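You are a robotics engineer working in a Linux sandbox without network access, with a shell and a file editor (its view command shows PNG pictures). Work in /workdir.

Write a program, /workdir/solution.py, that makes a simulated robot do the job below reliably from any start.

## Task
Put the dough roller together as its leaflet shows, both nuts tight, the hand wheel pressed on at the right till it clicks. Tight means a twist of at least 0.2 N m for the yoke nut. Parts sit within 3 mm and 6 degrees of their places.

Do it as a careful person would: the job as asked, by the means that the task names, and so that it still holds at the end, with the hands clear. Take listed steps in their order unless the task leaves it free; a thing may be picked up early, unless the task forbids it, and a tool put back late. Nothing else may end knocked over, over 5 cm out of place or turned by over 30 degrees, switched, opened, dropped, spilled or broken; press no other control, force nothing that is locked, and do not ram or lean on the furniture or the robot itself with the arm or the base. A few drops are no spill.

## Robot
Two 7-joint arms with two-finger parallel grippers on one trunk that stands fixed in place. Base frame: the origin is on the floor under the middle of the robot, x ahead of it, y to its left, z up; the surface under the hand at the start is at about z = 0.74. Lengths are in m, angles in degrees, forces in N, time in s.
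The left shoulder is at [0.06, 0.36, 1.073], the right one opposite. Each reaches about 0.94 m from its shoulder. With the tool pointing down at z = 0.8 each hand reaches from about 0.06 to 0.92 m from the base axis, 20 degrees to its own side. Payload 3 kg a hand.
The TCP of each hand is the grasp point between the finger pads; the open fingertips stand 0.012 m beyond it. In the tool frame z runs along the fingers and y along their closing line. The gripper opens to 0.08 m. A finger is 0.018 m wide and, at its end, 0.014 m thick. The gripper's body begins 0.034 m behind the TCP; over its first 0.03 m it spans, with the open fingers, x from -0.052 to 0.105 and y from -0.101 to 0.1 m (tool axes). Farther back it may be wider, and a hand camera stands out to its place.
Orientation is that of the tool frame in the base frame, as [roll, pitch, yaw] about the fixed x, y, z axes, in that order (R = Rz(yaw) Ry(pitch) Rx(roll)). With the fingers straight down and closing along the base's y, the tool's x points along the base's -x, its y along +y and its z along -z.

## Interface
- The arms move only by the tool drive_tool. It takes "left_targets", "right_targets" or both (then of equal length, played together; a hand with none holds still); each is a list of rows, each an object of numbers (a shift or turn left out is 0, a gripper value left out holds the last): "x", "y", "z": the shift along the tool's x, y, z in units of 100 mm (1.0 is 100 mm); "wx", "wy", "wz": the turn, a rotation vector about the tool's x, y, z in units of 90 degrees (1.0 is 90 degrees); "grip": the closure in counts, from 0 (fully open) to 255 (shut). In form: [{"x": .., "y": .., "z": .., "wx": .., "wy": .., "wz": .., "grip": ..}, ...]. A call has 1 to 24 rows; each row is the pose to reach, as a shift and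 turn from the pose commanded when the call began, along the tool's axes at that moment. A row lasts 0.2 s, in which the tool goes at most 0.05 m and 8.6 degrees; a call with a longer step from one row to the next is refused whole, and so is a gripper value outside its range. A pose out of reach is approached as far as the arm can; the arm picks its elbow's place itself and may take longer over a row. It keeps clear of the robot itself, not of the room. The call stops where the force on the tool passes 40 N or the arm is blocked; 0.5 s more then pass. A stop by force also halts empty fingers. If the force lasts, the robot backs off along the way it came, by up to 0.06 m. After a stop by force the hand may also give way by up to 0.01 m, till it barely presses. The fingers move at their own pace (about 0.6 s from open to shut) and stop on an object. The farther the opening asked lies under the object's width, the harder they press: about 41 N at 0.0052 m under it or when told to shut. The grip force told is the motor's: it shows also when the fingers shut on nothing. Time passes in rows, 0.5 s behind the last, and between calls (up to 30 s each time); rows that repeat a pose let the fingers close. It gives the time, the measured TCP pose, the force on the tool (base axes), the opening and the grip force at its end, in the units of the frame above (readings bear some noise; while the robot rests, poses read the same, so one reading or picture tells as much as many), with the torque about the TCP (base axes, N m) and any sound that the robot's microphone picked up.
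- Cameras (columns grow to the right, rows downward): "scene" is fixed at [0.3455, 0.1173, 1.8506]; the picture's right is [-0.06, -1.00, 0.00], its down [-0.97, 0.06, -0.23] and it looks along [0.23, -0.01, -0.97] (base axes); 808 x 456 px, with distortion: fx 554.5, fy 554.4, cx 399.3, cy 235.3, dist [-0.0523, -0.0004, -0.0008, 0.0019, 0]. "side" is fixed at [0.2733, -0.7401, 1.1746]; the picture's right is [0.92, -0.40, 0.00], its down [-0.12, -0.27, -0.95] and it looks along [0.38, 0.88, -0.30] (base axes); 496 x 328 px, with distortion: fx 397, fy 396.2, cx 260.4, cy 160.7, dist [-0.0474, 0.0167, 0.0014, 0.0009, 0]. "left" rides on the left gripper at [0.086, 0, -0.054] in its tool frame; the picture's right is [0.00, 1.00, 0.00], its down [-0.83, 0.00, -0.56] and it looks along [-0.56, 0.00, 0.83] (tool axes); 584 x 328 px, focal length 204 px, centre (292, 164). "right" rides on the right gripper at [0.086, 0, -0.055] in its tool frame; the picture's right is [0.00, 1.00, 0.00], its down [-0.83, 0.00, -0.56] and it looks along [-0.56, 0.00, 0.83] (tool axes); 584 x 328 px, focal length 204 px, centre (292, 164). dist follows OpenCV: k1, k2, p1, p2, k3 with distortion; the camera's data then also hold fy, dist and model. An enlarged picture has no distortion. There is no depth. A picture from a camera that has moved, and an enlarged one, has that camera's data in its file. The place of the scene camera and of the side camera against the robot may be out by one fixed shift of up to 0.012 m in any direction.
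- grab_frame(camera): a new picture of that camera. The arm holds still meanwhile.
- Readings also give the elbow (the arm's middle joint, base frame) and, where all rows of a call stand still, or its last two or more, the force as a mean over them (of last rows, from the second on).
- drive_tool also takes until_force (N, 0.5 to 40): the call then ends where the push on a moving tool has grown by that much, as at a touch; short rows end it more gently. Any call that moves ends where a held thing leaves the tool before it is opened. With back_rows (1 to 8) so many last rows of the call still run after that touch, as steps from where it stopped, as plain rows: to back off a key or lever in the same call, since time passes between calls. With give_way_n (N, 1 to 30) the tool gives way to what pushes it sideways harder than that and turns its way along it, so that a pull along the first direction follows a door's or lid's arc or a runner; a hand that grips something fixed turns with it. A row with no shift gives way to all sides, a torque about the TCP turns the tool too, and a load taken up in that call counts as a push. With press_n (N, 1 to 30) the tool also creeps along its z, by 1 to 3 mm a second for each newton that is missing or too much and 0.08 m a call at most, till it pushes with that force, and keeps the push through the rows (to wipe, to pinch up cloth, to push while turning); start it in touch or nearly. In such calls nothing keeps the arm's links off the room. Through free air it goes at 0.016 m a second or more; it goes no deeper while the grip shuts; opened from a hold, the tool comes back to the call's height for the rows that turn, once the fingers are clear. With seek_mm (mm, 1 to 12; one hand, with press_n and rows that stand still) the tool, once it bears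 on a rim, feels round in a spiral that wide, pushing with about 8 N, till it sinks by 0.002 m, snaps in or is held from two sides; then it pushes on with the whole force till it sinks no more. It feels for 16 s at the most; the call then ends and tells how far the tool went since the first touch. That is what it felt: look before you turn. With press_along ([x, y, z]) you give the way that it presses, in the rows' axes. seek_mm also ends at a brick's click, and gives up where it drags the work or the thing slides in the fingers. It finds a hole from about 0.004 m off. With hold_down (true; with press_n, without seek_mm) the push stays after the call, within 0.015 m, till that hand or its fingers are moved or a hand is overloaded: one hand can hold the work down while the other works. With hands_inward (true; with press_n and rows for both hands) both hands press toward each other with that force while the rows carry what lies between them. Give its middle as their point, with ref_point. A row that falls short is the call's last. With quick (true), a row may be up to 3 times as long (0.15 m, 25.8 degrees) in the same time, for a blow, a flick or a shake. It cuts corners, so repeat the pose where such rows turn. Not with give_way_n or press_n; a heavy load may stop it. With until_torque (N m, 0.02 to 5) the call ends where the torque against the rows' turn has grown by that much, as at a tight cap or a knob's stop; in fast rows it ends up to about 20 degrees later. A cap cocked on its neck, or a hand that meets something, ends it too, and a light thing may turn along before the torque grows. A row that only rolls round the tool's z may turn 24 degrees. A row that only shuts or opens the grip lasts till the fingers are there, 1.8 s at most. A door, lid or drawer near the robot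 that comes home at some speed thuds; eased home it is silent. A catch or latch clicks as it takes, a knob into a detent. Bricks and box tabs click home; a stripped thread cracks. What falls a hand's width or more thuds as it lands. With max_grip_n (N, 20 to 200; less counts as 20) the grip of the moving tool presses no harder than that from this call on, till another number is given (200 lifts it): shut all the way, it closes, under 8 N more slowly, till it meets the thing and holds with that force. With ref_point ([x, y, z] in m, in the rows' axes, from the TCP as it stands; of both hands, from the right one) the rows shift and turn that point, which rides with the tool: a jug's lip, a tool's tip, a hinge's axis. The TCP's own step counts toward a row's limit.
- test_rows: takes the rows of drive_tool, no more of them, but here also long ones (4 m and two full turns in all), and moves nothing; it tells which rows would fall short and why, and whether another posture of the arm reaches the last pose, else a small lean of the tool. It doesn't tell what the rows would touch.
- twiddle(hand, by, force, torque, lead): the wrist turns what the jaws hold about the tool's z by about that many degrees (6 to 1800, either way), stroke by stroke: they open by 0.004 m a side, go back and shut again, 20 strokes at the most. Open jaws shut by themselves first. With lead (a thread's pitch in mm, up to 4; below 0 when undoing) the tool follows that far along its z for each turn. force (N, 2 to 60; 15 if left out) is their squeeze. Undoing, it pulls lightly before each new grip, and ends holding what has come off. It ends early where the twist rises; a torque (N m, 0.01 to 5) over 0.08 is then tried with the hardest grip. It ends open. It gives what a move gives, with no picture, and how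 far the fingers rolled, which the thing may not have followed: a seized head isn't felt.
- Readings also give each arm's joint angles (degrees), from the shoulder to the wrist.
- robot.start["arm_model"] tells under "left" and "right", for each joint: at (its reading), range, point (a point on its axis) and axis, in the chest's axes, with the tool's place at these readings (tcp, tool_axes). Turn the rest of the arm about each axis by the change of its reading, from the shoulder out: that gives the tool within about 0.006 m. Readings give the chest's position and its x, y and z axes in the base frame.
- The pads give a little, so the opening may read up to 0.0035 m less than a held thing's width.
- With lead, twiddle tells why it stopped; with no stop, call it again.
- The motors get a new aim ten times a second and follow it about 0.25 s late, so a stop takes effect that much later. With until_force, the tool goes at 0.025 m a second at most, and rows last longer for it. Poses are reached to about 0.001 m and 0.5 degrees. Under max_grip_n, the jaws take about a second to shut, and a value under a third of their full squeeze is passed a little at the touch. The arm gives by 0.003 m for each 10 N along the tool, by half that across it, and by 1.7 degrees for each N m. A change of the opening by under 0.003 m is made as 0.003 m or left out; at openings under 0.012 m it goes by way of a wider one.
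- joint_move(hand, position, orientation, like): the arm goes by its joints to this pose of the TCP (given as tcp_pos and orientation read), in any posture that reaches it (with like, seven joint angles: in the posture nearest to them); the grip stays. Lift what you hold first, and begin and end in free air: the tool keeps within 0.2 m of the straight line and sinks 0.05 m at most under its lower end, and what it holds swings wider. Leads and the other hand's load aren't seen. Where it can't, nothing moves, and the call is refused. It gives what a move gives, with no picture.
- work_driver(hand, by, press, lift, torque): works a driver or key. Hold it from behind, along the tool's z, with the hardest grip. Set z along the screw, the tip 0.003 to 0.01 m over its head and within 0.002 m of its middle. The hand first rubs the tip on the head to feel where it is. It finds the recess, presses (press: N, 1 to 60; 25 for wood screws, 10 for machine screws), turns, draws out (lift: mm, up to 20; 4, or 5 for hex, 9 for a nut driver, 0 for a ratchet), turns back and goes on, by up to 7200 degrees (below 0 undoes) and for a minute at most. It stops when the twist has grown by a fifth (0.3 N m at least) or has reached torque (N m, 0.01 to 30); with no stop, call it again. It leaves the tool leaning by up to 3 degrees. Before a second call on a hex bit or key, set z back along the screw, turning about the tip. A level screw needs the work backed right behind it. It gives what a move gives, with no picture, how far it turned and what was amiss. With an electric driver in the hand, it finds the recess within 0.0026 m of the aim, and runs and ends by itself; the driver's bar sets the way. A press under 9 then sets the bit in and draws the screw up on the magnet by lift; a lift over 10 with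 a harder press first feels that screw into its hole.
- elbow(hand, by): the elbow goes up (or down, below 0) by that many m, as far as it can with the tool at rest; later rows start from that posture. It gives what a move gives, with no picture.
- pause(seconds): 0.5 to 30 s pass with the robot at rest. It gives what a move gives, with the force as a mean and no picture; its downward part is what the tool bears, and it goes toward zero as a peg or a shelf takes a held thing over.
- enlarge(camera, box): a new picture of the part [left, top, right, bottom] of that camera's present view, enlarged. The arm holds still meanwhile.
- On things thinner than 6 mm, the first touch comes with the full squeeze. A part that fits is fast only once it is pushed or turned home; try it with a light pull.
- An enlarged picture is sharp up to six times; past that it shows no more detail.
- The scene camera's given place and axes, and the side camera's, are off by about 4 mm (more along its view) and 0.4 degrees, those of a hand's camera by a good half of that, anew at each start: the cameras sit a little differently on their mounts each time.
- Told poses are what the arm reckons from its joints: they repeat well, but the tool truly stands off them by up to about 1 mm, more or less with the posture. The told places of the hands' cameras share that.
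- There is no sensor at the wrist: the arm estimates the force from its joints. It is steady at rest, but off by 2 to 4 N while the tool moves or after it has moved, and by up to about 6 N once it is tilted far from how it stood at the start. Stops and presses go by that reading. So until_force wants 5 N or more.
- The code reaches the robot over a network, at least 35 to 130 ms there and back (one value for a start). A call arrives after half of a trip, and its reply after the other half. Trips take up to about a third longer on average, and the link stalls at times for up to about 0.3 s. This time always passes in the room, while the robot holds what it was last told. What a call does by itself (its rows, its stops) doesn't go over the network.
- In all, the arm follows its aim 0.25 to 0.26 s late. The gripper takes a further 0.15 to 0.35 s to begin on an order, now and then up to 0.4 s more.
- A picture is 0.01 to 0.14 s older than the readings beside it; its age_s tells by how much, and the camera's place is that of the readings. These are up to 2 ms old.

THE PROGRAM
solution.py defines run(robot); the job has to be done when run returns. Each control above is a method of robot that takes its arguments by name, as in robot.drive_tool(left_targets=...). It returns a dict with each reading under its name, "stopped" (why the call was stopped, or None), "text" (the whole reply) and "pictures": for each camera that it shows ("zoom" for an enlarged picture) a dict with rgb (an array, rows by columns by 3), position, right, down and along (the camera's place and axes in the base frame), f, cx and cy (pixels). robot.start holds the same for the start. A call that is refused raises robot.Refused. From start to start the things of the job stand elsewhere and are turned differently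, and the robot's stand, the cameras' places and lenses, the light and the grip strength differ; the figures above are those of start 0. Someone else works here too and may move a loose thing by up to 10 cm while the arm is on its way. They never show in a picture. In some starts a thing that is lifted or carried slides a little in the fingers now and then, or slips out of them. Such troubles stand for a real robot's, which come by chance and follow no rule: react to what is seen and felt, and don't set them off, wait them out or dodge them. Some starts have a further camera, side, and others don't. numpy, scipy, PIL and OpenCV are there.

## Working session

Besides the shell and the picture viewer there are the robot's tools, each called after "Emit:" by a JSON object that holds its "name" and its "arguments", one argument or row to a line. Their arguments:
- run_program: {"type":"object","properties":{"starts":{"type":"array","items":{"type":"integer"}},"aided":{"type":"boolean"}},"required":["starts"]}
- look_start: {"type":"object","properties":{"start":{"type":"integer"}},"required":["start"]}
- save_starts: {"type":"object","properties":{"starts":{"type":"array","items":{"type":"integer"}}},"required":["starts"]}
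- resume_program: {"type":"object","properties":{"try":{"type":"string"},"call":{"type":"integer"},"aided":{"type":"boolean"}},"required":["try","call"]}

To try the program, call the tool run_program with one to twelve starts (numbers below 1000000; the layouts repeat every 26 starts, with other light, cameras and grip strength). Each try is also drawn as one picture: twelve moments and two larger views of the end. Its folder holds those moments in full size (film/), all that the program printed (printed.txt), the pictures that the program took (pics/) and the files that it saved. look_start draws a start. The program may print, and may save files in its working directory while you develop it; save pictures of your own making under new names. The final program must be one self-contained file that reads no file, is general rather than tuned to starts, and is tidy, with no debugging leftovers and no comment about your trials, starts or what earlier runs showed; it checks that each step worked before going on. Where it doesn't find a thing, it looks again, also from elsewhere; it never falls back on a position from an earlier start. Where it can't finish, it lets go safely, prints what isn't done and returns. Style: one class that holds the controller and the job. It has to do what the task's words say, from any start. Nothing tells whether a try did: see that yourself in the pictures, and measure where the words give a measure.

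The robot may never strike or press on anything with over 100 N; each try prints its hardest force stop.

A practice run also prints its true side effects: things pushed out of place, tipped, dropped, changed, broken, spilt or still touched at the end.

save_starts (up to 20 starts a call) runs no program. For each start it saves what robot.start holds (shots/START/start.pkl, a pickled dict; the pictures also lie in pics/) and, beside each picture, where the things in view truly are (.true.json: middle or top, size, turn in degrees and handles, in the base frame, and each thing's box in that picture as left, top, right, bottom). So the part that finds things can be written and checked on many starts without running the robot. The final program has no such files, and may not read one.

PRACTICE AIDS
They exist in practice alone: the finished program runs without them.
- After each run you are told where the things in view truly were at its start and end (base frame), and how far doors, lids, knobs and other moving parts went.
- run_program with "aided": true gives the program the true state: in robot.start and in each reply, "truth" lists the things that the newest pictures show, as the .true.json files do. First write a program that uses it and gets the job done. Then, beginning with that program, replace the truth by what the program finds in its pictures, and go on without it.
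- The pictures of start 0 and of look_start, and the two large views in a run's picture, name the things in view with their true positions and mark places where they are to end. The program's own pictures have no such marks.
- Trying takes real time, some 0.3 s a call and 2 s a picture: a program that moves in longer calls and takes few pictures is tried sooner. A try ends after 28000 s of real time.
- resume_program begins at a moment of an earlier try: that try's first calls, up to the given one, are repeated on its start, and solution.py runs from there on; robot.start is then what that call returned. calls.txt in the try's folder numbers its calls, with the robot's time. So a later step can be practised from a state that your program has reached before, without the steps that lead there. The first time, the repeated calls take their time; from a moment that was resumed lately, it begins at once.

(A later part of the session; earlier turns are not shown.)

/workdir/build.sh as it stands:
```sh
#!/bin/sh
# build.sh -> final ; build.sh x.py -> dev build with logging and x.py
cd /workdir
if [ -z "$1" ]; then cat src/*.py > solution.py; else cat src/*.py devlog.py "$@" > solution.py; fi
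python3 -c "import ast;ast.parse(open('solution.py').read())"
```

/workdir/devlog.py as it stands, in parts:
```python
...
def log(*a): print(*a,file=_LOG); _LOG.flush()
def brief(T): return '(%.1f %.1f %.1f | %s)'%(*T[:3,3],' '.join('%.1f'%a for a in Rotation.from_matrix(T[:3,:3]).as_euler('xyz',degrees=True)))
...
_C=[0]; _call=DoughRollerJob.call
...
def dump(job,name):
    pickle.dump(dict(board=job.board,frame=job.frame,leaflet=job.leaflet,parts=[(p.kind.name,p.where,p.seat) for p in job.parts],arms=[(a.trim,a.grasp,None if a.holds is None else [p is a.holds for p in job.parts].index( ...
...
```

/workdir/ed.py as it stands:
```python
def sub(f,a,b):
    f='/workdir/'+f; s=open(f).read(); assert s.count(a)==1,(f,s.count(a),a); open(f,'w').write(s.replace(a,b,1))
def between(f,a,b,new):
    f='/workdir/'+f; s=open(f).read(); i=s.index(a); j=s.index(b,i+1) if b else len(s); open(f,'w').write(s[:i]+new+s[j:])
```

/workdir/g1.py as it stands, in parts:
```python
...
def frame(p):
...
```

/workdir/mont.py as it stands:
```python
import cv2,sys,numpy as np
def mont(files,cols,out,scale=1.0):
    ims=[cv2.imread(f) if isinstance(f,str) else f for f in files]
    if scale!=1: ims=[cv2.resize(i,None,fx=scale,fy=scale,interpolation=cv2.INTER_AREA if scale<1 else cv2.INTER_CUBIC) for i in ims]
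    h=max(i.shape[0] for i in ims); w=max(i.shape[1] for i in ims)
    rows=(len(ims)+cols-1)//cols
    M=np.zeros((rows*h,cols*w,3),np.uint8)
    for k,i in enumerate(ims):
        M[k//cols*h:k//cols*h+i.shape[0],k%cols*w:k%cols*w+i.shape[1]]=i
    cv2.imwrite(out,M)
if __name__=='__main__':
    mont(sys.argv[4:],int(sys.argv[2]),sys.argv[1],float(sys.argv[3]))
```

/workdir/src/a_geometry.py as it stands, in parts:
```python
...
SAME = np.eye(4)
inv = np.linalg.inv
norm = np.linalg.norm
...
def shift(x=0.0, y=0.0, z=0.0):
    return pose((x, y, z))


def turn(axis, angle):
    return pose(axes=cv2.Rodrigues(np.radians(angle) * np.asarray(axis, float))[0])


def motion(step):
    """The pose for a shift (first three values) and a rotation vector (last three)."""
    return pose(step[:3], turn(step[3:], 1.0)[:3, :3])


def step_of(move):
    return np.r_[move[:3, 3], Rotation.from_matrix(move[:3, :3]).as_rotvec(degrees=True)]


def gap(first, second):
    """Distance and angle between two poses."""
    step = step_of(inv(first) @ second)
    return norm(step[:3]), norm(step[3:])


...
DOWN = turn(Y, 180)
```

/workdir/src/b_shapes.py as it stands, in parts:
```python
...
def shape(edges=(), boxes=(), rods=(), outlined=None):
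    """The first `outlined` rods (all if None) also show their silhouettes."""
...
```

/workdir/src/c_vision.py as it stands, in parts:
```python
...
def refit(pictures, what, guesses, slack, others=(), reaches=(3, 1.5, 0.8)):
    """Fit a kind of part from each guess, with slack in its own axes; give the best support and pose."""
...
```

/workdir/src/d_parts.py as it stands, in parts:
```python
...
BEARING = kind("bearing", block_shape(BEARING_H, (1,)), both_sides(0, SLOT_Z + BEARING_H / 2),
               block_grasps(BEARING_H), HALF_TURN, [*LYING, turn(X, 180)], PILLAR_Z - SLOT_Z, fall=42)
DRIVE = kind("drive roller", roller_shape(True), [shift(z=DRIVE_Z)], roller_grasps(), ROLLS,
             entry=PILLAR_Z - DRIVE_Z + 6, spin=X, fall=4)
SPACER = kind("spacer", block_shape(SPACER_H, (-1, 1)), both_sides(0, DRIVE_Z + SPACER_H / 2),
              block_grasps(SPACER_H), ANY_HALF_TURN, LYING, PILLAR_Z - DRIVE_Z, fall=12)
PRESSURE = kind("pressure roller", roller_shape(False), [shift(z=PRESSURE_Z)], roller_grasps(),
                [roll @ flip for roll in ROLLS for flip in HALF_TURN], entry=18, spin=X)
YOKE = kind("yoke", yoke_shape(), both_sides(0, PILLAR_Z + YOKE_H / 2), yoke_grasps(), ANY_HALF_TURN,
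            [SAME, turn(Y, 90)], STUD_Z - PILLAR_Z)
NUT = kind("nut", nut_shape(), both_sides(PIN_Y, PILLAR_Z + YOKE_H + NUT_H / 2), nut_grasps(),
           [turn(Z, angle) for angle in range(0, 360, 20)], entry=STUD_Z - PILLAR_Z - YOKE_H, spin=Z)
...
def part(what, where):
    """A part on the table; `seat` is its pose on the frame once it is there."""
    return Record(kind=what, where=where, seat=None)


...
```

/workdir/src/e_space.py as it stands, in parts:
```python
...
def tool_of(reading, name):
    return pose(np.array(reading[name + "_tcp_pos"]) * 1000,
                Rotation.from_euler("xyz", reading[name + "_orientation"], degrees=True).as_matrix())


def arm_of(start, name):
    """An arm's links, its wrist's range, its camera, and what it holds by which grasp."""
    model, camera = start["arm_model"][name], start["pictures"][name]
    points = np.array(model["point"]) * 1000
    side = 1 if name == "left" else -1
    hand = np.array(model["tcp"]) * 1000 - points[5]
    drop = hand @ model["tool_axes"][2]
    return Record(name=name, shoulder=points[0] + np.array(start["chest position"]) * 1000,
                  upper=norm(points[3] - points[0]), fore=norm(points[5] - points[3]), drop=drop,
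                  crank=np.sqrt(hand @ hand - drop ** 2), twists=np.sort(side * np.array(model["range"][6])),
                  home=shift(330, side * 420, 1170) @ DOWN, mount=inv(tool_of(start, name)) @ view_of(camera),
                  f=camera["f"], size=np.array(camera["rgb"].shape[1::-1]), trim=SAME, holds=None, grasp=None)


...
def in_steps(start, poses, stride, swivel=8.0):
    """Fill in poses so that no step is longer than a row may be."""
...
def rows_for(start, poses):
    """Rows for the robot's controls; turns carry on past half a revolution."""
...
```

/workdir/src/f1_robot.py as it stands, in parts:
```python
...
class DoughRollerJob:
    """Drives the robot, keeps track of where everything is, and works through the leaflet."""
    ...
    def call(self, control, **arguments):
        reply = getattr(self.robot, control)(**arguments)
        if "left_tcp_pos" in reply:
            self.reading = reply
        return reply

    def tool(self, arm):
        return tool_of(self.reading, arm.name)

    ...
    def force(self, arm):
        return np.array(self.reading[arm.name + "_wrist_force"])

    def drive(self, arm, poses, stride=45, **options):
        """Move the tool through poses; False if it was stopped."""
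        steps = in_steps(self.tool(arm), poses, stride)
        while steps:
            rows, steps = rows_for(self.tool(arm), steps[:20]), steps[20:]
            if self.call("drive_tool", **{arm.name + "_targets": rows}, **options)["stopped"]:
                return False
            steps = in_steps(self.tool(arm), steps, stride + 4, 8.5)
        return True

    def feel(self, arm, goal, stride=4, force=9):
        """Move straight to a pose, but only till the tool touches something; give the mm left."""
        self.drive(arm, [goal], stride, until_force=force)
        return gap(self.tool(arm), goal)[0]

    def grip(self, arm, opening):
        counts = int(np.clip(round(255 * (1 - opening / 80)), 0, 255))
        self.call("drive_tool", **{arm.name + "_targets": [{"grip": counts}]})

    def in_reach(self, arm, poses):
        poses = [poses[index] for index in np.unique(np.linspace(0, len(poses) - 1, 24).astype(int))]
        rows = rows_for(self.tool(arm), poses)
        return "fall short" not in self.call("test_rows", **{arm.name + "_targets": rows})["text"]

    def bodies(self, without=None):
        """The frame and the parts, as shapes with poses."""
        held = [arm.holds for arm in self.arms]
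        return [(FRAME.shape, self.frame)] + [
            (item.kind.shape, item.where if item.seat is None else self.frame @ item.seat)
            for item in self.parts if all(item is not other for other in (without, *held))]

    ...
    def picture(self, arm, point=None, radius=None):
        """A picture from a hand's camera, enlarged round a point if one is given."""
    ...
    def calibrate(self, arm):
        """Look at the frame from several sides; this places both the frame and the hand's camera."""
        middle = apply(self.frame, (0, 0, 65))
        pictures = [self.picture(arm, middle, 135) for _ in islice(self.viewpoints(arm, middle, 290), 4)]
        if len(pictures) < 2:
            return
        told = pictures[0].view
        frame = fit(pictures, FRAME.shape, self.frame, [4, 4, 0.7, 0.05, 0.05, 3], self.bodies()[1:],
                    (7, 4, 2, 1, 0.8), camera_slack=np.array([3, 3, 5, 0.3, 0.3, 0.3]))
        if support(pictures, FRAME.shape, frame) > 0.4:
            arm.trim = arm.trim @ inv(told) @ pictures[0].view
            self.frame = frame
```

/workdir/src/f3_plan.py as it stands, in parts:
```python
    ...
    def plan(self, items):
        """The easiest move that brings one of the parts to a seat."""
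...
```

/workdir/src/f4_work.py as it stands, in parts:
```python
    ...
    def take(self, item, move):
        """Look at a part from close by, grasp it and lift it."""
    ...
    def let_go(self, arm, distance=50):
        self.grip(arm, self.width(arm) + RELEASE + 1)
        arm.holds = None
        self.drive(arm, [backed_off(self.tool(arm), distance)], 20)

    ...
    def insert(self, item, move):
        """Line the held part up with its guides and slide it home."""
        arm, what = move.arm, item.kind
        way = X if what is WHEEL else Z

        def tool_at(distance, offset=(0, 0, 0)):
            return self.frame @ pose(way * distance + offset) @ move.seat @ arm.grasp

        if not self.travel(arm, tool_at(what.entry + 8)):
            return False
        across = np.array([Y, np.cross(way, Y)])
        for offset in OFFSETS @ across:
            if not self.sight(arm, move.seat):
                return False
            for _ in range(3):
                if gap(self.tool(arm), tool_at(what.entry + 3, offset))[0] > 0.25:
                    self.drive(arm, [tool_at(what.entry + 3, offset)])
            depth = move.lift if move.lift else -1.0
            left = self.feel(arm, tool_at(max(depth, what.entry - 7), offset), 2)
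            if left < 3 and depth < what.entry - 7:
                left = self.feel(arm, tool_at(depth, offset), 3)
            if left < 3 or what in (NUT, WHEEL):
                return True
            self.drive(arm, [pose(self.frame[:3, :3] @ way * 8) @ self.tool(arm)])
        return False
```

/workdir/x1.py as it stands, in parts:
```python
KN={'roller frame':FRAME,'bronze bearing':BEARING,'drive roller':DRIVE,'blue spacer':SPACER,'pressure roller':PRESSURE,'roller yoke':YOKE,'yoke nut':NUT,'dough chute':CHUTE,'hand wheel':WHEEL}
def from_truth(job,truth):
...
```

Emit:
{"name": "run_program", "arguments": {
  "starts": [2],
  "aided": true
}}

```text
start 2: the program ran to its end; ended at 85 s after 57 calls; force stops 0; side effects: none; picture: runs/008_start2/film.png
truly, at the start (base frame, m): roller frame middle [0.531, 0.069, 0.818], turned -3.0 degrees; drive roller middle [0.665, 0.336, 0.772], turned 0.0 degrees; pressure roller middle [0.595, 0.345, 0.772], turned 0.0 degrees; bronze bearing middle [0.616, 0.196, 0.763], turned 28.0 degrees; blue spacer middle [0.523, 0.403, 0.77], turned -27.0 degrees; roller yoke middle [0.553, -0.271, 0.758], turned 132.0 degrees; dough chute middle [0.413, 0.24, 0.759], turned 85.0 degrees; bronze bearing middle [0.415, 0.439, 0.763], turned 0.0 degrees; blue spacer middle [0.396, 0.013, 0.77], turned -137.0 degrees; roller yoke middle [0.47, -0.262, 0.758], turned -44.0 degrees; dough chute middle [0.389, -0.202, 0.759], turned -92.0 degrees; yoke nut middle [0.518, -0.091, 0.759], turned 103.0 degrees; yoke nut middle [0.493, -0.18, 0.759], turned 111.0 degrees; hand wheel middle [0.646, -0.276, 0.792], turned 180.0 degrees; dough roller board middle [0.545, 0.07, 0.755], turned -90.0 degrees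; roast peanut dish middle [0.852, -0.109, 1.389], turned -90.0 degrees
truly, at the end (base frame, m): roller frame middle [0.531, 0.069, 0.818], turned -3.0 degrees; drive roller middle [0.665, 0.336, 0.772], turned 0.0 degrees; pressure roller middle [0.595, 0.345, 0.772], turned 0.0 degrees; bronze bearing middle [0.606, 0.065, 0.808], turned -3.0 degrees; blue spacer middle [0.523, 0.403, 0.77], turned -27.0 degrees; roller yoke middle [0.553, -0.271, 0.758], turned 132.0 degrees; dough chute middle [0.413, 0.24, 0.759], turned 85.0 degrees; bronze bearing middle [0.413, 0.379, 0.763], turned 2.0 degrees; blue spacer middle [0.396, 0.013, 0.77], turned -137.0 degrees; roller yoke middle [0.47, -0.262, 0.758], turned -44.0 degrees; dough chute middle [0.389, -0.202, 0.759], turned -91.0 degrees; yoke nut middle [0.518, -0.091, 0.759], turned 103.0 degrees; yoke nut middle [0.493, -0.18, 0.759], turned 111.0 degrees; hand wheel middle [0.646, -0.276, 0.792], turned 180.0 degrees; dough roller board middle [0.545, 0.07, 0.755], turned -90.0 degrees
```

```bash
cd /workdir/runs/008_start2 && grep -v "travel True" log.txt | cut -c1-230;  python3 ../../mont.py ../../v/a.png 3 1 fit*.jpg
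```

```text
13
> calibrate #0 t0 left
< calibrate None cpu 0.9
[ 1.4   1.09  5.25  0.1  -0.15  0.12] (529.9 69.9 750.7 | 0.0 0.0 -3.4)
> calibrate #14 t20 right
< calibrate None cpu 0.8
[ 0.06  1.83 -0.03  0.14 -0.02  0.13] (531.5 69.7 749.8 | 0.0 -0.1 -3.5)
> plan #29 t45 [<bearing (616.0 196.0 763.0 | 0.0 0.0 28.0)>, <bearing (415.0 439.0 763.0 | 0.0 0.0 0.0)>]
< plan [<move left cost 4.2 lift 31.4 open 40 grasp (0.0 0.0 11.0 | 180.0 0.0 90.0) seat S(75.0 0.0 55.7 | 0.0 0.0 0.0)>, <bearing (616.0 196.0 763.0 | 0.0 0.0 28.0)>] cpu 0.9
> take #29 t45 <bearing (616.0 196.0 763.0 | 0.0 0.0 28.0)> <move left cost 4.2 lift 31.4 open 40 grasp (0.0 0.0 11.0 | 180.0 0.0 90.0) seat S(75.0 0.0 55.7 | 0.0 0.0 0.0)>
      . 30 drive_tool {} (330.5 421.5 1169.6 | -179.9 0.1 179.9) F [1.3, -0.3, 0.2] T [-0.05, 0.25, 0.11] w 54.0
    fit001 bearing 0.72 (615.0 197.4 762.9 | 0.0 -0.0 28.0) d [-0.22  1.68 -0.09  0.   -0.    0.05] n2
 < locate True cpu 0.1 left <bearing (615.0 197.4 762.9 | 0.0 -0.0 28.0)>
      . 36 drive_tool {} (615.9 195.5 843.0 | 179.9 -0.2 117.9) F [1.1, 0.4, 0.1] T [0.02, 0.24, 0.15] w 39.9
      . 38 drive_tool {'until_force': 9} (615.8 198.4 773.8 | 179.9 0.1 118.4) F [0.3, -0.2, 0.6] T [0.26, 0.01, 0.22] w 39.9
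      feel left 1.3 [-0.72 -1.07  0.11]
      . 39 drive_tool {} (615.9 198.5 773.8 | 179.9 0.1 118.4) F [0.6, -0.5, 0.8] T [0.25, -0.03, 0.23] w 23.7
< take True cpu 0.3
> insert #40 t66 <bearing (615.0 197.4 762.9 | 0.0 -0.0 28.0)> <move left cost 4.2 lift 31.4 open 40 grasp (0.0 0.0 11.0 | 180.0 0.0 90.0) seat S(75.0 0.0 55.7 | 0.0 0.0 0.0)>
 > sight #42 t68 left (75.0 0.0 55.7 | 0.0 0.0 0.0)
    fit002 bearing 0.73 (606.2 63.3 879.3 | 1.0 -0.1 -3.3) d [-0.03 -0.23 -0.53  0.64 -0.    0.  ] n1
    fit003 frame 0.72 (530.7 71.2 750.9 | 0.1 -0.1 -3.3) d [-0.86  1.53  1.04  0.03 -0.05  0.16] n1
 < sight True cpu 0.2
      . 48 drive_tool {'until_force': 9} (605.2 67.6 877.4 | -179.9 0.5 87.1) F [1.8, 0.5, 1.1] T [-0.09, 0.31, -0.01] w 23.7
      feel left 0.5 [ 0.22  0.06 -0.4 ]
      . 49 drive_tool {'until_force': 9} (605.8 67.4 849.4 | 179.7 0.8 86.6) F [0.6, -0.6, 0.8] T [0.02, 0.15, 0.08] w 23.7
      feel left 0.4 [-0.34  0.26  0.12]
< insert True cpu 0.3
> let_go #49 t75 left
      . 50 drive_tool {} (605.9 67.4 849.5 | 179.7 0.8 86.6) F [0.9, -0.4, 1.6] T [0.04, 0.12, 0.07] w 29.8
< let_go None cpu 0.0
    fit004 bearing 0.77 (605.7 66.5 806.2 | 0.1 0.1 -2.9) d [ 0.25 -0.24 -0.53  0.07  0.16  0.45] n1
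> plan #52 t77 [<bearing (415.0 439.0 763.0 | 0.0 0.0 0.0)>]
< plan [<move left cost 4.4 lift 28.3 open 40 grasp (0.0 3.4 10.3 | -180.0 -22.5 -90.0) seat S(-75.0 0.0 55.7 | 0.0 0.0 180.0)>, <bearing (415.0 439.0 763.0 | 0.0 0.0 0.0)>] cpu 0.3
> take #52 t77 <bearing (415.0 439.0 763.0 | 0.0 0.0 0.0)> <move left cost 4.4 lift 28.3 open 40 grasp (0.0 3.4 10.3 | -180.0 -22.5 -90.0) seat S(-75.0 0.0 55.7 | 0.0 0.0 180.0)>
      . 53 drive_tool {} (606.1 67.6 899.9 | 179.7 0.8 86.6) F [0.6, 0.0, 1.2] T [0.02, 0.26, 0.01] w 53.8
    fit005 bearing 0.06 (420.0 447.3 763.0 | 0.0 -0.0 -0.7) d [ 4.95  8.33 -0.    0.   -0.   -0.66] n3
 < locate False cpu 0.1 left <bearing (415.0 439.0 763.0 | 0.0 0.0 0.0)>
< take False cpu 0.1
```

View /workdir/v/a.png

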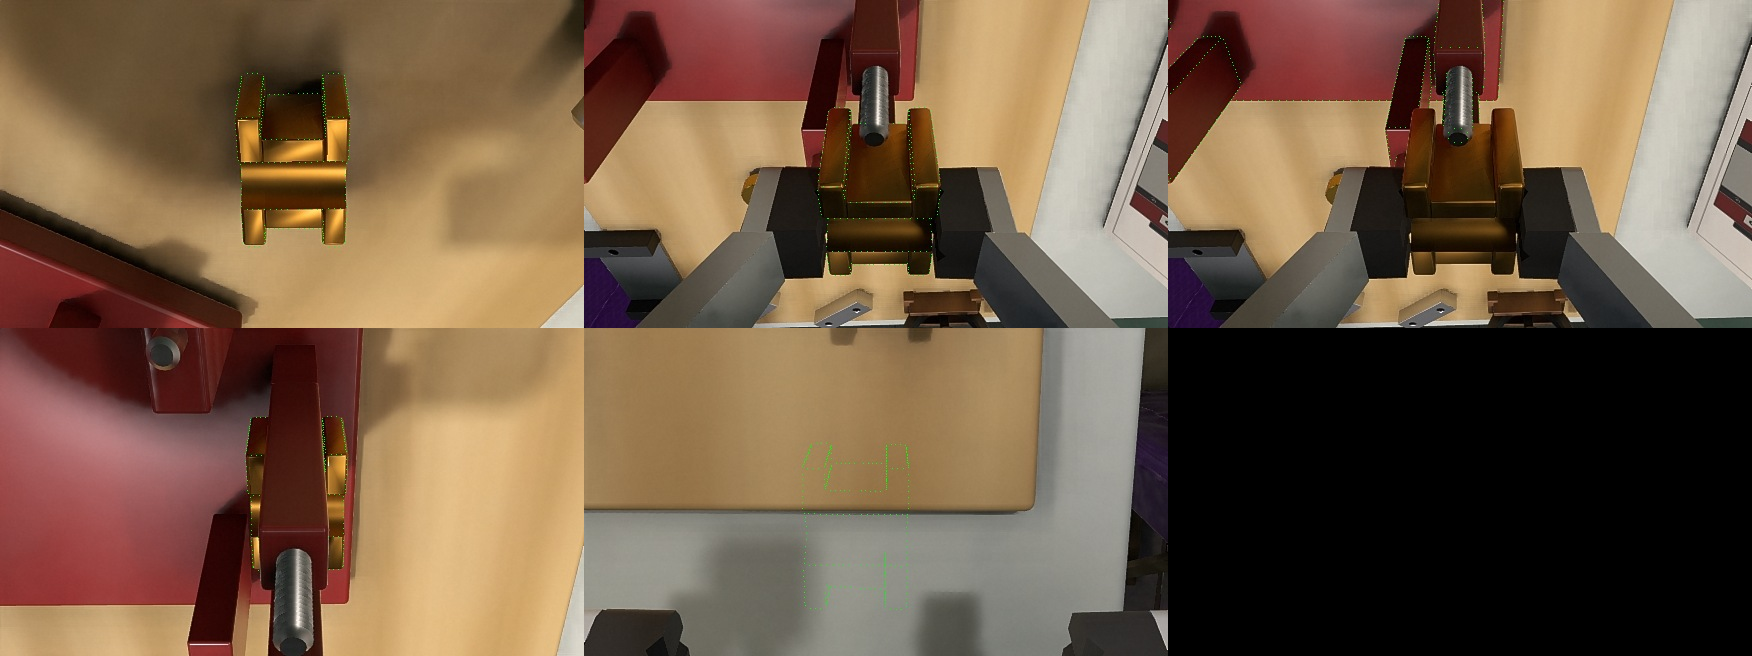

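```bash
cd /workdir && cat > x2.py <<'E'
def run(robot):
    job=DoughRollerJob(robot); arm=job.arms[0]
    job.drive(job.arms[1],[job.arms[1].home])
    job.drive(arm,[shift(600,150,1000)@turn(Z,-40)@DOWN, shift(600,150,930)@turn(Z,-40)@DOWN])
    cmd=job.tool(arm)
    def rel(d,n=1,hold=0,**k):
        nonlocal cmd
        before=job.tool(arm)
        goals=[shift(*(np.array(d)*(i+1)/n))@cmd for i in range(n)]; goals+=goals[-1:]*hold
        job.call('drive_tool',left_targets=rows_for(cmd,goals),**k); cmd=goals[-1]
        T=job.tool(arm); log(d,n,hold,k,'moved',(T-before)[:3,3],'err',(T-cmd)[:3,3],step_of(T@inv(cmd))[3:],job.force(arm))
    for d in [(0,0,0)]*2+[(.3,0,0)]*4+[(-.3,0,0)]*4+[(0,1,0)]*2+[(0,-1,0)]*2+[(0,0,-3)]*4+[(0,0,3)]*3: rel(d)
    for k in range(3): rel((0,0,-10),5); rel((0,0,10),5)
    for k in range(2): rel((0,0,-10),5,until_force=9); rel((0,0,10),5,hold=4)
    for k in range(3): rel((0,0,-40),8); job.call('pause',seconds=1); log('  pause',(job.tool(arm)-cmd)[:3,3]); rel((0,0,40),1)
    for k in range(2): rel((100,0,0),3); rel((-100,0,0),3)
    for w in (80,50,20):
        job.grip(arm,w); job.picture(arm,job.tool(arm)[:3,3],w/2+25)
E
./build.sh x2.py
```

```text
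(no output)
```

Emit:
{"name": "run_program", "arguments": {
  "starts": [2]
}}

```text
start 2: the program ran to its end; ended at 58 s after 52 calls; force stops 0; side effects: none; picture: runs/009_start2/film.png
truly, at the start (base frame, m): roller frame middle [0.531, 0.069, 0.818], turned -3.0 degrees; drive roller middle [0.665, 0.336, 0.772], turned 0.0 degrees; pressure roller middle [0.595, 0.345, 0.772], turned 0.0 degrees; bronze bearing middle [0.616, 0.196, 0.763], turned 28.0 degrees; blue spacer middle [0.523, 0.403, 0.77], turned -27.0 degrees; roller yoke middle [0.553, -0.271, 0.758], turned 132.0 degrees; dough chute middle [0.413, 0.24, 0.759], turned 85.0 degrees; bronze bearing middle [0.415, 0.439, 0.763], turned 0.0 degrees; blue spacer middle [0.396, 0.013, 0.77], turned -137.0 degrees; roller yoke middle [0.47, -0.262, 0.758], turned -44.0 degrees; dough chute middle [0.389, -0.202, 0.759], turned -92.0 degrees; yoke nut middle [0.518, -0.091, 0.759], turned 103.0 degrees; yoke nut middle [0.493, -0.18, 0.759], turned 111.0 degrees; hand wheel middle [0.646, -0.276, 0.792], turned 180.0 degrees; dough roller board middle [0.545, 0.07, 0.755], turned -90.0 degrees; roast peanut dish middle [0.852, -0.109, 1.389], turned -90.0 degrees
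truly, at the end (base frame, m): roller frame middle [0.531, 0.069, 0.818], turned -3.0 degrees; drive roller middle [0.665, 0.336, 0.772], turned 0.0 degrees; pressure roller middle [0.595, 0.345, 0.772], turned 0.0 degrees; bronze bearing middle [0.616, 0.196, 0.763], turned 28.0 degrees; blue spacer middle [0.523, 0.403, 0.77], turned -27.0 degrees; roller yoke middle [0.553, -0.271, 0.758], turned 132.0 degrees; dough chute middle [0.413, 0.24, 0.759], turned 85.0 degrees; bronze bearing middle [0.415, 0.439, 0.763], turned 0.0 degrees; blue spacer middle [0.396, 0.013, 0.77], turned -137.0 degrees; roller yoke middle [0.47, -0.262, 0.758], turned -44.0 degrees; dough chute middle [0.389, -0.202, 0.759], turned -92.0 degrees; yoke nut middle [0.518, -0.091, 0.759], turned 103.0 degrees; yoke nut middle [0.493, -0.18, 0.759], turned 111.0 degrees; hand wheel middle [0.646, -0.276, 0.792], turned 180.0 degrees; dough roller board middle [0.545, 0.07, 0.755], turned -90.0 degrees; dough roller leaflet middle [0.863, 0.035, 0.873], turned -88.0 degrees
```

```bash
cd /workdir/runs/009_start2 && grep -v "^      \." log.txt | cut -c1-150
```

```text
(0, 0, 0) 1 0 {} moved [0.  0.  0.2] err [0.  0.  0.2] [ 0.  -0.   0.1] [ 1.   0.7 -0.5]
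(0, 0, 0) 1 0 {} moved [0.  0.  0.1] err [0.  0.  0.3] [ 0.  -0.   0.1] [ 1.   0.5 -0.5]
(0.3, 0, 0) 1 0 {} moved [ 0.5  0.6 -0.1] err [0.2 0.6 0.2] [ 0.  -0.   0.1] [ 1.2  0.5 -0.4]
(0.3, 0, 0) 1 0 {} moved [ 0.7 -0.4 -0.1] err [0.6 0.2 0.1] [ 0.  -0.   0.1] [-0.1  0.5 -0.6]
(0.3, 0, 0) 1 0 {} moved [0.  0.  0.1] err [0.3 0.2 0.2] [ 0.  -0.   0.1] [ 0.   0.5 -0.7]
(0.3, 0, 0) 1 0 {} moved [0. 0. 0.] err [0.  0.2 0.2] [ 0.  -0.   0.1] [-0.1  0.5 -0.5]
(-0.3, 0, 0) 1 0 {} moved [0. 0. 0.] err [0.3 0.2 0.2] [ 0.  -0.   0.1] [ 0.   0.6 -0.6]
(-0.3, 0, 0) 1 0 {} moved [0. 0. 0.] err [0.6 0.2 0.2] [ 0.  -0.   0.1] [ 0.2  0.6 -0.4]
(-0.3, 0, 0) 1 0 {} moved [0. 0. 0.] err [0.9 0.2 0.2] [ 0.  -0.   0.1] [ 0.   0.5 -0.5]
(-0.3, 0, 0) 1 0 {} moved [-0.7 -0.3 -0.2] err [ 0.5 -0.1  0. ] [ 0.  -0.   0.1] [ 0.2  1.3 -0.2]
(0, 1, 0) 1 0 {} moved [-0.1  1.1 -0.1] err [ 0.4  0.  -0.1] [ 0.  -0.   0.1] [ 1.   1.7 -0.1]
(0, 1, 0) 1 0 {} moved [-0.1  0.9 -0.2] err [ 0.3 -0.1 -0.3] [ 0.  -0.   0.1] [1.6 1.6 0.8]
(0, -1, 0) 1 0 {} moved [ 0.  -1.1 -0.1] err [ 0.3 -0.2 -0.4] [ 0.  -0.   0.1] [1.8 0.3 0.7]
(0, -1, 0) 1 0 {} moved [ 0.1 -1.   0.2] err [ 0.4 -0.2 -0.2] [ 0.  -0.   0.1] [0.6 0.5 1.1]
(0, 0, -3) 1 0 {} moved [ 0.   0.7 -2.9] err [ 0.4  0.5 -0.1] [ 0.  -0.   0.1] [1.6 0.9 0.7]
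(0, 0, -3) 1 0 {} moved [ 0.3 -0.2 -3.5] err [ 0.7  0.3 -0.6] [ 0.  -0.   0.1] [1.5 2.  1.3]
(0, 0, -3) 1 0 {} moved [-0.2  0.  -2. ] err [0.5 0.3 0.4] [ 0.  -0.   0.1] [0.9 2.6 1.5]
(0, 0, -3) 1 0 {} moved [ 0.2  0.  -3.4] err [0.7 0.3 0. ] [ 0.  -0.   0.1] [1.6 0.8 0.7]
(0, 0, 3) 1 0 {} moved [0.  0.1 2.5] err [ 0.7  0.4 -0.5] [ 0.  -0.   0.1] [ 0.9  0.7 -1. ]
(0, 0, 3) 1 0 {} moved [-0.2  0.3  3.6] err [0.5 0.7 0.1] [ 0.  -0.   0.1] [0.4 1.8 0.5]
(0, 0, 3) 1 0 {} moved [ 0.  -0.3  3.6] err [0.5 0.4 0.7] [ 0.  -0.   0.1] [0.5 0.9 0.5]
(0, 0, -10) 5 0 {} moved [  0.3  -0.1 -10.4] err [0.8 0.3 0.3] [ 0.  -0.   0.1] [-0.4 -0.2  2.1]
(0, 0, 10) 5 0 {} moved [-0.2  0.1 10. ] err [0.6 0.4 0.3] [ 0.  -0.   0.1] [-0.1  0.5  0. ]
(0, 0, -10) 5 0 {} moved [-0.2  0.  -9.8] err [0.4 0.4 0.5] [ 0.  -0.   0.1] [1.2 0.7 0.2]
(0, 0, 10) 5 0 {} moved [ 0.1 -0.1  9.7] err [0.5 0.3 0.2] [ 0.  -0.   0.1] [1.3 0.3 0. ]
(0, 0, -10) 5 0 {} moved [ 0.1  0.2 -9.7] err [0.6 0.5 0.5] [ 0.  -0.   0.1] [0.2 0.7 0.7]
(0, 0, 10) 5 0 {} moved [-0.1 -0.3 10.3] err [0.5 0.2 0.8] [ 0.  -0.   0.1] [0.9 0.1 1.3]
(0, 0, -10) 5 0 {'until_force': 9} moved [  0.2   0.  -10.9] err [ 0.7  0.2 -0.1] [ 0.  -0.   0.1] [0.8 0.9 0.9]
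(0, 0, 10) 5 4 {} moved [-0.1  0.1 10.2] err [0.6 0.3 0.1] [ 0.  -0.   0.1] [1.1 0.7 0.3]
(0, 0, -10) 5 0 {'until_force': 9} moved [ -0.1  -0.1 -10. ] err [0.5 0.2 0.1] [ 0.  -0.   0.1] [-0.8  1.8  2.2]
(0, 0, 10) 5 4 {} moved [-0.2 -0.1  9.8] err [ 0.3  0.1 -0.1] [ 0.  -0.   0.1] [1.  1.  1.6]
(0, 0, -40) 8 0 {} moved [  0.    0.8 -40.2] err [ 0.3  0.9 -0.3] [ 0.  -0.   0.1] [1.4 1.7 1.6]
  pause [ 0.4  0.9 -0. ]
(0, 0, 40) 1 0 {} moved [ 0.3 -0.5 39.7] err [ 0.7  0.4 -0.3] [ 0.22 -0.05  0.1 ] [1.6 1.1 0.6]
(0, 0, -40) 8 0 {} moved [ -0.1  -0.1 -39.3] err [0.6 0.3 0.4] [0.28 0.02 0.  ] [0.1 0.  0.5]
  pause [ 0.5  0.4 -0. ]
(0, 0, 40) 1 0 {} moved [-0.4 -0.3 39.7] err [ 0.1  0.1 -0.3] [0.28 0.02 0.  ] [ 1.3  0.7 -0.9]
(0, 0, -40) 8 0 {} moved [  0.7  -0.1 -39.7] err [ 0.8  0.  -0. ] [0.28 0.02 0.  ] [1.  0.7 0.3]
  pause [0.9 0.  0.2]
(0, 0, 40) 1 0 {} moved [-0.3  0.3 39.4] err [ 0.6  0.3 -0.4] [0.28 0.02 0.  ] [ 0.2  0.9 -0.3]
(100, 0, 0) 3 0 {} moved [99.6 -0.1  1. ] err [0.2 0.2 0.6] [0.27 0.16 0.  ] [ 0.3 -0.3  1.1]
(-100, 0, 0) 3 0 {} moved [-100.5    0.1   -1. ] err [-0.3  0.3 -0.4] [ 0.23 -0.19  0.  ] [1.9 1.3 0.7]
(100, 0, 0) 3 0 {} moved [101.3   0.    0.5] err [1.  0.3 0.1] [0.27 0.16 0.  ] [ 0.5 -0.6  0.4]
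(-100, 0, 0) 3 0 {} moved [-101.3    0.1    0.3] err [-0.3  0.4  0.4] [ 0.23 -0.19  0.  ] [1.1 1.4 0.1]
```

```bash
cd /workdir && python3 - <<'E'
from ed import *
between('src/f1_robot.py','    def drive(','    def feel(','''    def drive(self, arm, poses, stride=45, **options):
        """Move the tool through poses; False if it was stopped.

        Rows count from the commanded pose, which is tracked here. The joints stick a little, so
        small misses correct that reckoning only in part.
        """
        steps = in_steps(arm.aim, poses, stride)
        while steps:
            batch, steps = steps[:20], steps[20:]
            reply = self.call("drive_tool", **{arm.name + "_targets": rows_for(arm.aim, batch)}, **options)
            if reply["stopped"]:
                arm.aim = self.tool(arm)
                return False
            miss = step_of(inv(batch[-1]) @ self.tool(arm))
            arm.aim = batch[-1] @ motion(miss * np.clip(max(norm(miss[:3]), 2 * norm(miss[3:])) - 0.8, 0.25, 1))
            steps = in_steps(arm.aim, steps, 49, 8.5)
        return True

''')
sub('src/f1_robot.py','rows = rows_for(self.tool(arm), poses)','rows = rows_for(arm.aim, poses)')
sub('src/e_space.py','trim=SAME, holds=None, grasp=None)','trim=SAME,\n                  aim=tool_of(start, name), holds=None, grasp=None)')
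sub('src/f1_robot.py','[4, 4, 0.7, 0.05, 0.05, 3]','[4, 4, 0, 0, 0, 3]')
sub('src/f4_work.py','''            for _ in range(3):
                if gap(self.tool(arm), tool_at(what.entry + 3, offset))[0] > 0.25:
                    self.drive(arm, [tool_at(what.entry + 3, offset)])
''','''            self.drive(arm, [tool_at(what.entry + 3, offset)])
''')
between('x1.py','def run(robot)',None,'''def update(job,arm,item):
    r=job.call('grab_frame',camera=arm.name)
    c=[t for t in r['truth'] if KN.get(t['name']) is item.kind]
    t=min(c,key=lambda t:norm(np.array(t['centre'])*1000-item.where[:3,3]))
    item.where=shift(*np.array(t['centre'])*1000)@turn(Z,t['yaw']); log('truth update',brief(item.where))
def run(robot):
    job=DoughRollerJob(robot)
    from_truth(job,robot.start['truth']); log(len(job.parts))
    for arm in job.arms: job.calibrate(arm); log(step_of(arm.trim),brief(job.frame))
    for what in [BEARING,DRIVE,SPACER,PRESSURE,YOKE,NUT]:
        for _ in what.seats:
            dump(job,'state%03d.pkl'%_C[0])
            for k in range(2):
                move,item=job.plan([p for p in job.parts if p.kind is what and p.seat is None])
                if not move: return
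                if job.take(item,move): break
                update(job,move.arm,item)
            else: return
            if not job.insert(item,move): return
            if what is NUT: dump(job,'state%03d.pkl'%_C[0]); job.picture(move.arm,job.tool(move.arm)[:3,3],30); return
            job.let_go(move.arm); item.seat=move.seat
            pic=job.picture(move.arm,(job.frame@item.seat)[:3,3],what.shape.radius+20)
            refit([pic],what,[job.frame@item.seat],[1.5,1.5,1.5,2,2,2],job.bodies(item))
''')
E
./build.sh x1.py
```

```text
(no output)
```

Emit:
{"name": "run_program", "arguments": {
  "starts": [2],
  "aided": true
}}

```text
start 2: the program ran to its end; ended at 172 s after 123 calls; force stops 0; side effects: none; picture: runs/010_start2/film.png
truly, at the start (base frame, m): roller frame middle [0.531, 0.069, 0.818], turned -3.0 degrees; drive roller middle [0.665, 0.336, 0.772], turned 0.0 degrees; pressure roller middle [0.595, 0.345, 0.772], turned 0.0 degrees; bronze bearing middle [0.616, 0.196, 0.763], turned 28.0 degrees; blue spacer middle [0.523, 0.403, 0.77], turned -27.0 degrees; roller yoke middle [0.553, -0.271, 0.758], turned 132.0 degrees; dough chute middle [0.413, 0.24, 0.759], turned 85.0 degrees; bronze bearing middle [0.415, 0.439, 0.763], turned 0.0 degrees; blue spacer middle [0.396, 0.013, 0.77], turned -137.0 degrees; roller yoke middle [0.47, -0.262, 0.758], turned -44.0 degrees; dough chute middle [0.389, -0.202, 0.759], turned -92.0 degrees; yoke nut middle [0.518, -0.091, 0.759], turned 103.0 degrees; yoke nut middle [0.493, -0.18, 0.759], turned 111.0 degrees; hand wheel middle [0.646, -0.276, 0.792], turned 180.0 degrees; dough roller board middle [0.545, 0.07, 0.755], turned -90.0 degrees; roast peanut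 dish middle [0.852, -0.109, 1.389], turned -90.0 degrees
truly, at the end (base frame, m): roller frame middle [0.531, 0.069, 0.818], turned -3.0 degrees; drive roller middle [0.541, 0.069, 0.819], turned -93.0 degrees; pressure roller middle [0.595, 0.345, 0.772], turned 0.0 degrees; bronze bearing middle [0.606, 0.065, 0.808], turned -3.0 degrees; blue spacer middle [0.456, 0.073, 0.837], turned 178.0 degrees; roller yoke middle [0.553, -0.271, 0.758], turned 132.0 degrees; dough chute middle [0.413, 0.24, 0.759], turned 85.0 degrees; bronze bearing middle [0.457, 0.073, 0.808], turned 177.0 degrees; blue spacer middle [0.396, 0.013, 0.77], turned -137.0 degrees; roller yoke middle [0.47, -0.262, 0.758], turned -44.0 degrees; dough chute middle [0.389, -0.202, 0.759], turned -91.0 degrees; yoke nut middle [0.518, -0.091, 0.759], turned 103.0 degrees; yoke nut middle [0.493, -0.18, 0.759], turned 111.0 degrees; hand wheel middle [0.646, -0.276, 0.792], turned 180.0 degrees; dough roller board middle [0.545, 0.07, 0.755], turned -90.0 degrees; dough roller leaflet middle [0.863, 0.035, 0.873], turned -88.0 degrees
```

```bash
cd /workdir/runs/010_start2 && grep -v "travel True\|^> plan\|^< plan\|^> insert\|let_go\|drive_tool {} \|locate True\|sight" log.txt | cut -c1-200; ls state*
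```

```text
13
> calibrate #0 t0 left
< calibrate None cpu 0.8
[ 1.42  1.84  4.56  0.08 -0.11  0.06] (530.0 69.9 752.0 | 0.0 0.0 -3.4)
> calibrate #15 t21 right
< calibrate None cpu 0.6
[-0.56  3.28 -2.02  0.1   0.04  0.19] (531.1 69.1 752.0 | 0.0 0.0 -3.4)
> take #30 t45 <bearing (616.0 196.0 763.0 | 0.0 0.0 28.0)> <move left cost 4.2 lift 31.4 open 40 grasp (0.0 0.0 11.0 | 180.0 0.0 90.0) seat S(75.0 0.0 55.7 | 0.0 0.0 0.0)>
    fit001 bearing 0.73 (615.3 197.2 763.0 | 0.0 0.0 28.0) d [-0.06  1.34  0.01  0.02  0.    0.03] n3
      . 39 drive_tool {'until_force': 9} (615.3 197.6 773.6 | 179.8 0.0 117.9) F [0.4, -0.1, 1.1] T [0.25, 0.02, 0.22] w 39.9
      feel left 0.6 [ 0.05 -0.44  0.41]
< take True cpu 0.2
    fit002 bearing 0.76 (606.2 64.4 881.3 | -0.0 0.4 -3.5) d [ 0.2  -0.15 -0.12 -0.04  0.3  -0.31] n1
    fit003 frame 0.70 (531.2 70.9 752.3 | 0.0 -0.1 -3.3) d [-0.01  1.85  0.3   0.01 -0.08  0.16] n1
      . 47 drive_tool {'until_force': 9} (605.6 66.6 877.6 | -179.9 0.6 86.7) F [0.1, -1.3, 0.7] T [0.0, 0.15, 0.07] w 23.7
      feel left 0.6 [0.02 0.55 0.12]
      . 48 drive_tool {'until_force': 9} (605.6 66.5 850.3 | 179.8 0.2 87.1) F [-1.5, -0.9, 0.9] T [-0.16, 0.11, 0.19] w 23.7
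      feel left 0.7 [ 0.06  0.65 -0.08]
< insert True cpu 0.2
    fit004 bearing 0.65 (605.3 66.1 807.9 | -0.1 0.1 -3.4) d [-0.62 -0.57 -0.23 -0.07  0.16 -0.09] n1
> take #51 t76 <bearing (415.0 439.0 763.0 | 0.0 0.0 0.0)> <move left cost 4.4 lift 28.3 open 40 grasp (0.0 3.4 10.3 | -180.0 -22.5 -90.0) seat S(-75.0 0.0 55.7 | 0.0 0.0 180.0)>
    fit005 bearing 0.73 (413.4 438.7 763.0 | -0.0 -0.0 0.3) d [-1.58 -0.28  0.01 -0.02 -0.    0.31] n3
      . 59 drive_tool {'until_force': 9} (413.7 442.2 773.5 | 180.0 -22.4 -90.0) F [1.1, 0.5, 1.2] T [0.01, 0.1, 0.09] w 39.7
      feel left 0.3 [-0.29 -0.05 -0.18]
< take True cpu 0.1
    fit006 bearing 0.66 (456.5 74.9 881.3 | -0.0 -0.0 176.4) d [-0.27  0.13 -0.2   0.32 -0.03 -0.45] n1
    fit007 frame 0.68 (530.7 70.3 752.0 | 0.1 -0.0 -3.3) d [-0.5  -0.6  -0.28  0.05  0.06 -0.06] n1
      . 68 drive_tool {'until_force': 9} (455.3 70.8 876.9 | 180.0 -22.7 86.6) F [0.3, 1.1, 1.0] T [-0.03, 0.11, 0.29] w 23.7
      feel left 0.5 [-0.05  0.29  0.36]
      . 69 drive_tool {'until_force': 9} (455.4 70.8 846.5 | 180.0 -22.7 86.6) F [2.4, 1.0, -0.1] T [0.04, 0.33, 0.26] w 23.7
      feel left 0.4 [-0.14  0.31  0.14]
< insert True cpu 0.3
    fit008 bearing 0.71 (456.8 74.7 807.5 | -0.2 0.2 176.5) d [-1.06 -0.12 -0.14 -0.18  0.21 -0.15] n1
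> take #72 t105 <drive roller (665.0 345.0 772.0 | 0.0 0.0 -90.0)> <move left cost 1.0 lift 0.0 open 46 grasp (0.3 -0.2 2.0 | 173.9 -9.9 -178.9) seat S(0.0 0.0 66.7 | 0.0 0.0 0.0)>
    fit009 drive roller 0.62 (664.6 344.9 771.8 | -0.0 0.1 -90.1) d [ 0.12 -0.38 -0.15  0.    0.12 -0.11] n3
      . 79 drive_tool {'until_force': 9} (664.5 345.9 774.2 | 173.7 -10.1 91.0) F [1.8, 2.0, 1.2] T [-0.22, 0.06, 0.22] w 45.8
      feel left 1.4 [-0.   -1.38 -0.39]
< take True cpu 0.1
    fit010 drive roller 0.70 (530.4 70.3 875.5 | 0.1 -0.5 -3.4) d [-0.56  0.73 -0.43 -0.   -0.57 -0.27] n1
    fit011 frame 0.74 (530.3 70.4 753.4 | 0.0 0.0 -3.3) d [-0.32  0.06  1.38 -0.01  0.05  0.03] n1
      . 87 drive_tool {'until_force': 9} (530.7 69.5 865.3 | 173.6 -10.8 178.0) F [0.1, 1.0, -1.7] T [-0.24, 0.02, 0.02] w 35.5
      feel left 0.6 [-0.09 -0.17  0.55]
      . 88 drive_tool {'until_force': 9} (531.6 69.0 823.2 | 173.6 -10.3 178.0) F [2.0, 1.1, 1.0] T [0.02, -0.14, 0.15] w 35.5
      feel left 1.7 [-1.04  0.31 -1.25]
< insert True cpu 0.2
    fit012 drive roller 0.59 (530.0 71.0 818.4 | 0.0 0.4 -3.2) d [-0.39  0.57 -1.68 -0.    0.36  0.06] n1
> take #91 t130 <spacer (523.0 403.0 770.0 | 0.0 0.0 -27.0)> <move left cost 0.4 lift 0.0 open 40 grasp (0.0 1.2 18.2 | 180.0 7.5 90.0) seat S(75.0 0.0 85.0 | 0.0 0.0 0.0)>
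    fit013 spacer 0.71 (522.2 403.9 770.0 | 0.1 -0.0 -27.4) d [-1.13  0.42  0.03  0.08 -0.01 -0.35] n3
      . 98 drive_tool {'until_force': 9} (523.2 405.2 788.6 | -179.9 7.3 62.8) F [0.3, -0.7, 1.0] T [0.11, 0.12, 0.12] w 39.5
      feel left 0.7 [-0.48 -0.32 -0.35]
< take False cpu 0.1
truth update (438.0 411.0 770.0 | 0.0 0.0 -29.0)
> take #102 t143 <spacer (438.0 411.0 770.0 | 0.0 0.0 -29.0)> <move left cost 0.6 lift 0.0 open 40 grasp (0.0 2.3 18.0 | -180.0 -15.0 -90.0) seat S(-75.0 0.0 85.0 | 0.0 0.0 180.0)>
    fit014 spacer 0.68 (437.2 411.7 770.1 | -0.1 -0.1 -29.0) d [-1.02  0.18  0.1  -0.06 -0.1   0.02] n3
      . 110 drive_tool {'until_force': 9} (438.6 413.7 787.9 | 180.0 -14.9 -119.1) F [0.2, -0.1, 0.2] T [0.05, 0.08, 0.1] w 39.9
      feel left 0.3 [-0.29  0.01  0.19]
< take True cpu 0.2
    fit015 spacer 0.62 (455.9 74.4 890.4 | -0.1 0.1 176.3) d [-0.15 -0.69  0.21 -0.16  0.23 -0.37] n1
    fit016 frame 0.71 (530.4 70.2 753.2 | 0.1 0.1 -3.4) d [ 0.12 -0.23 -0.23  0.04  0.04 -0.06] n1
      . 119 drive_tool {'until_force': 9} (455.4 71.1 892.4 | 180.0 -14.8 87.2) F [0.5, 2.5, 0.2] T [-0.19, 0.19, 0.09] w 23.7
      feel left 0.4 [0.06 0.1  0.35]
      . 120 drive_tool {'until_force': 9} (455.2 71.1 855.0 | 180.0 -14.8 87.1) F [0.4, -0.4, 1.2] T [0.13, -0.15, 0.12] w 23.7
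      feel left 0.3 [ 0.22  0.16 -0.15]
< insert True cpu 0.2
    fit017 spacer 0.74 (456.0 74.5 838.2 | -0.2 0.1 176.9) d [-0.34 -0.06 -0.01 -0.16  0.14  0.29] n1
state030.pkl
state051.pkl
state072.pkl
state091.pkl
state123.pkl
```

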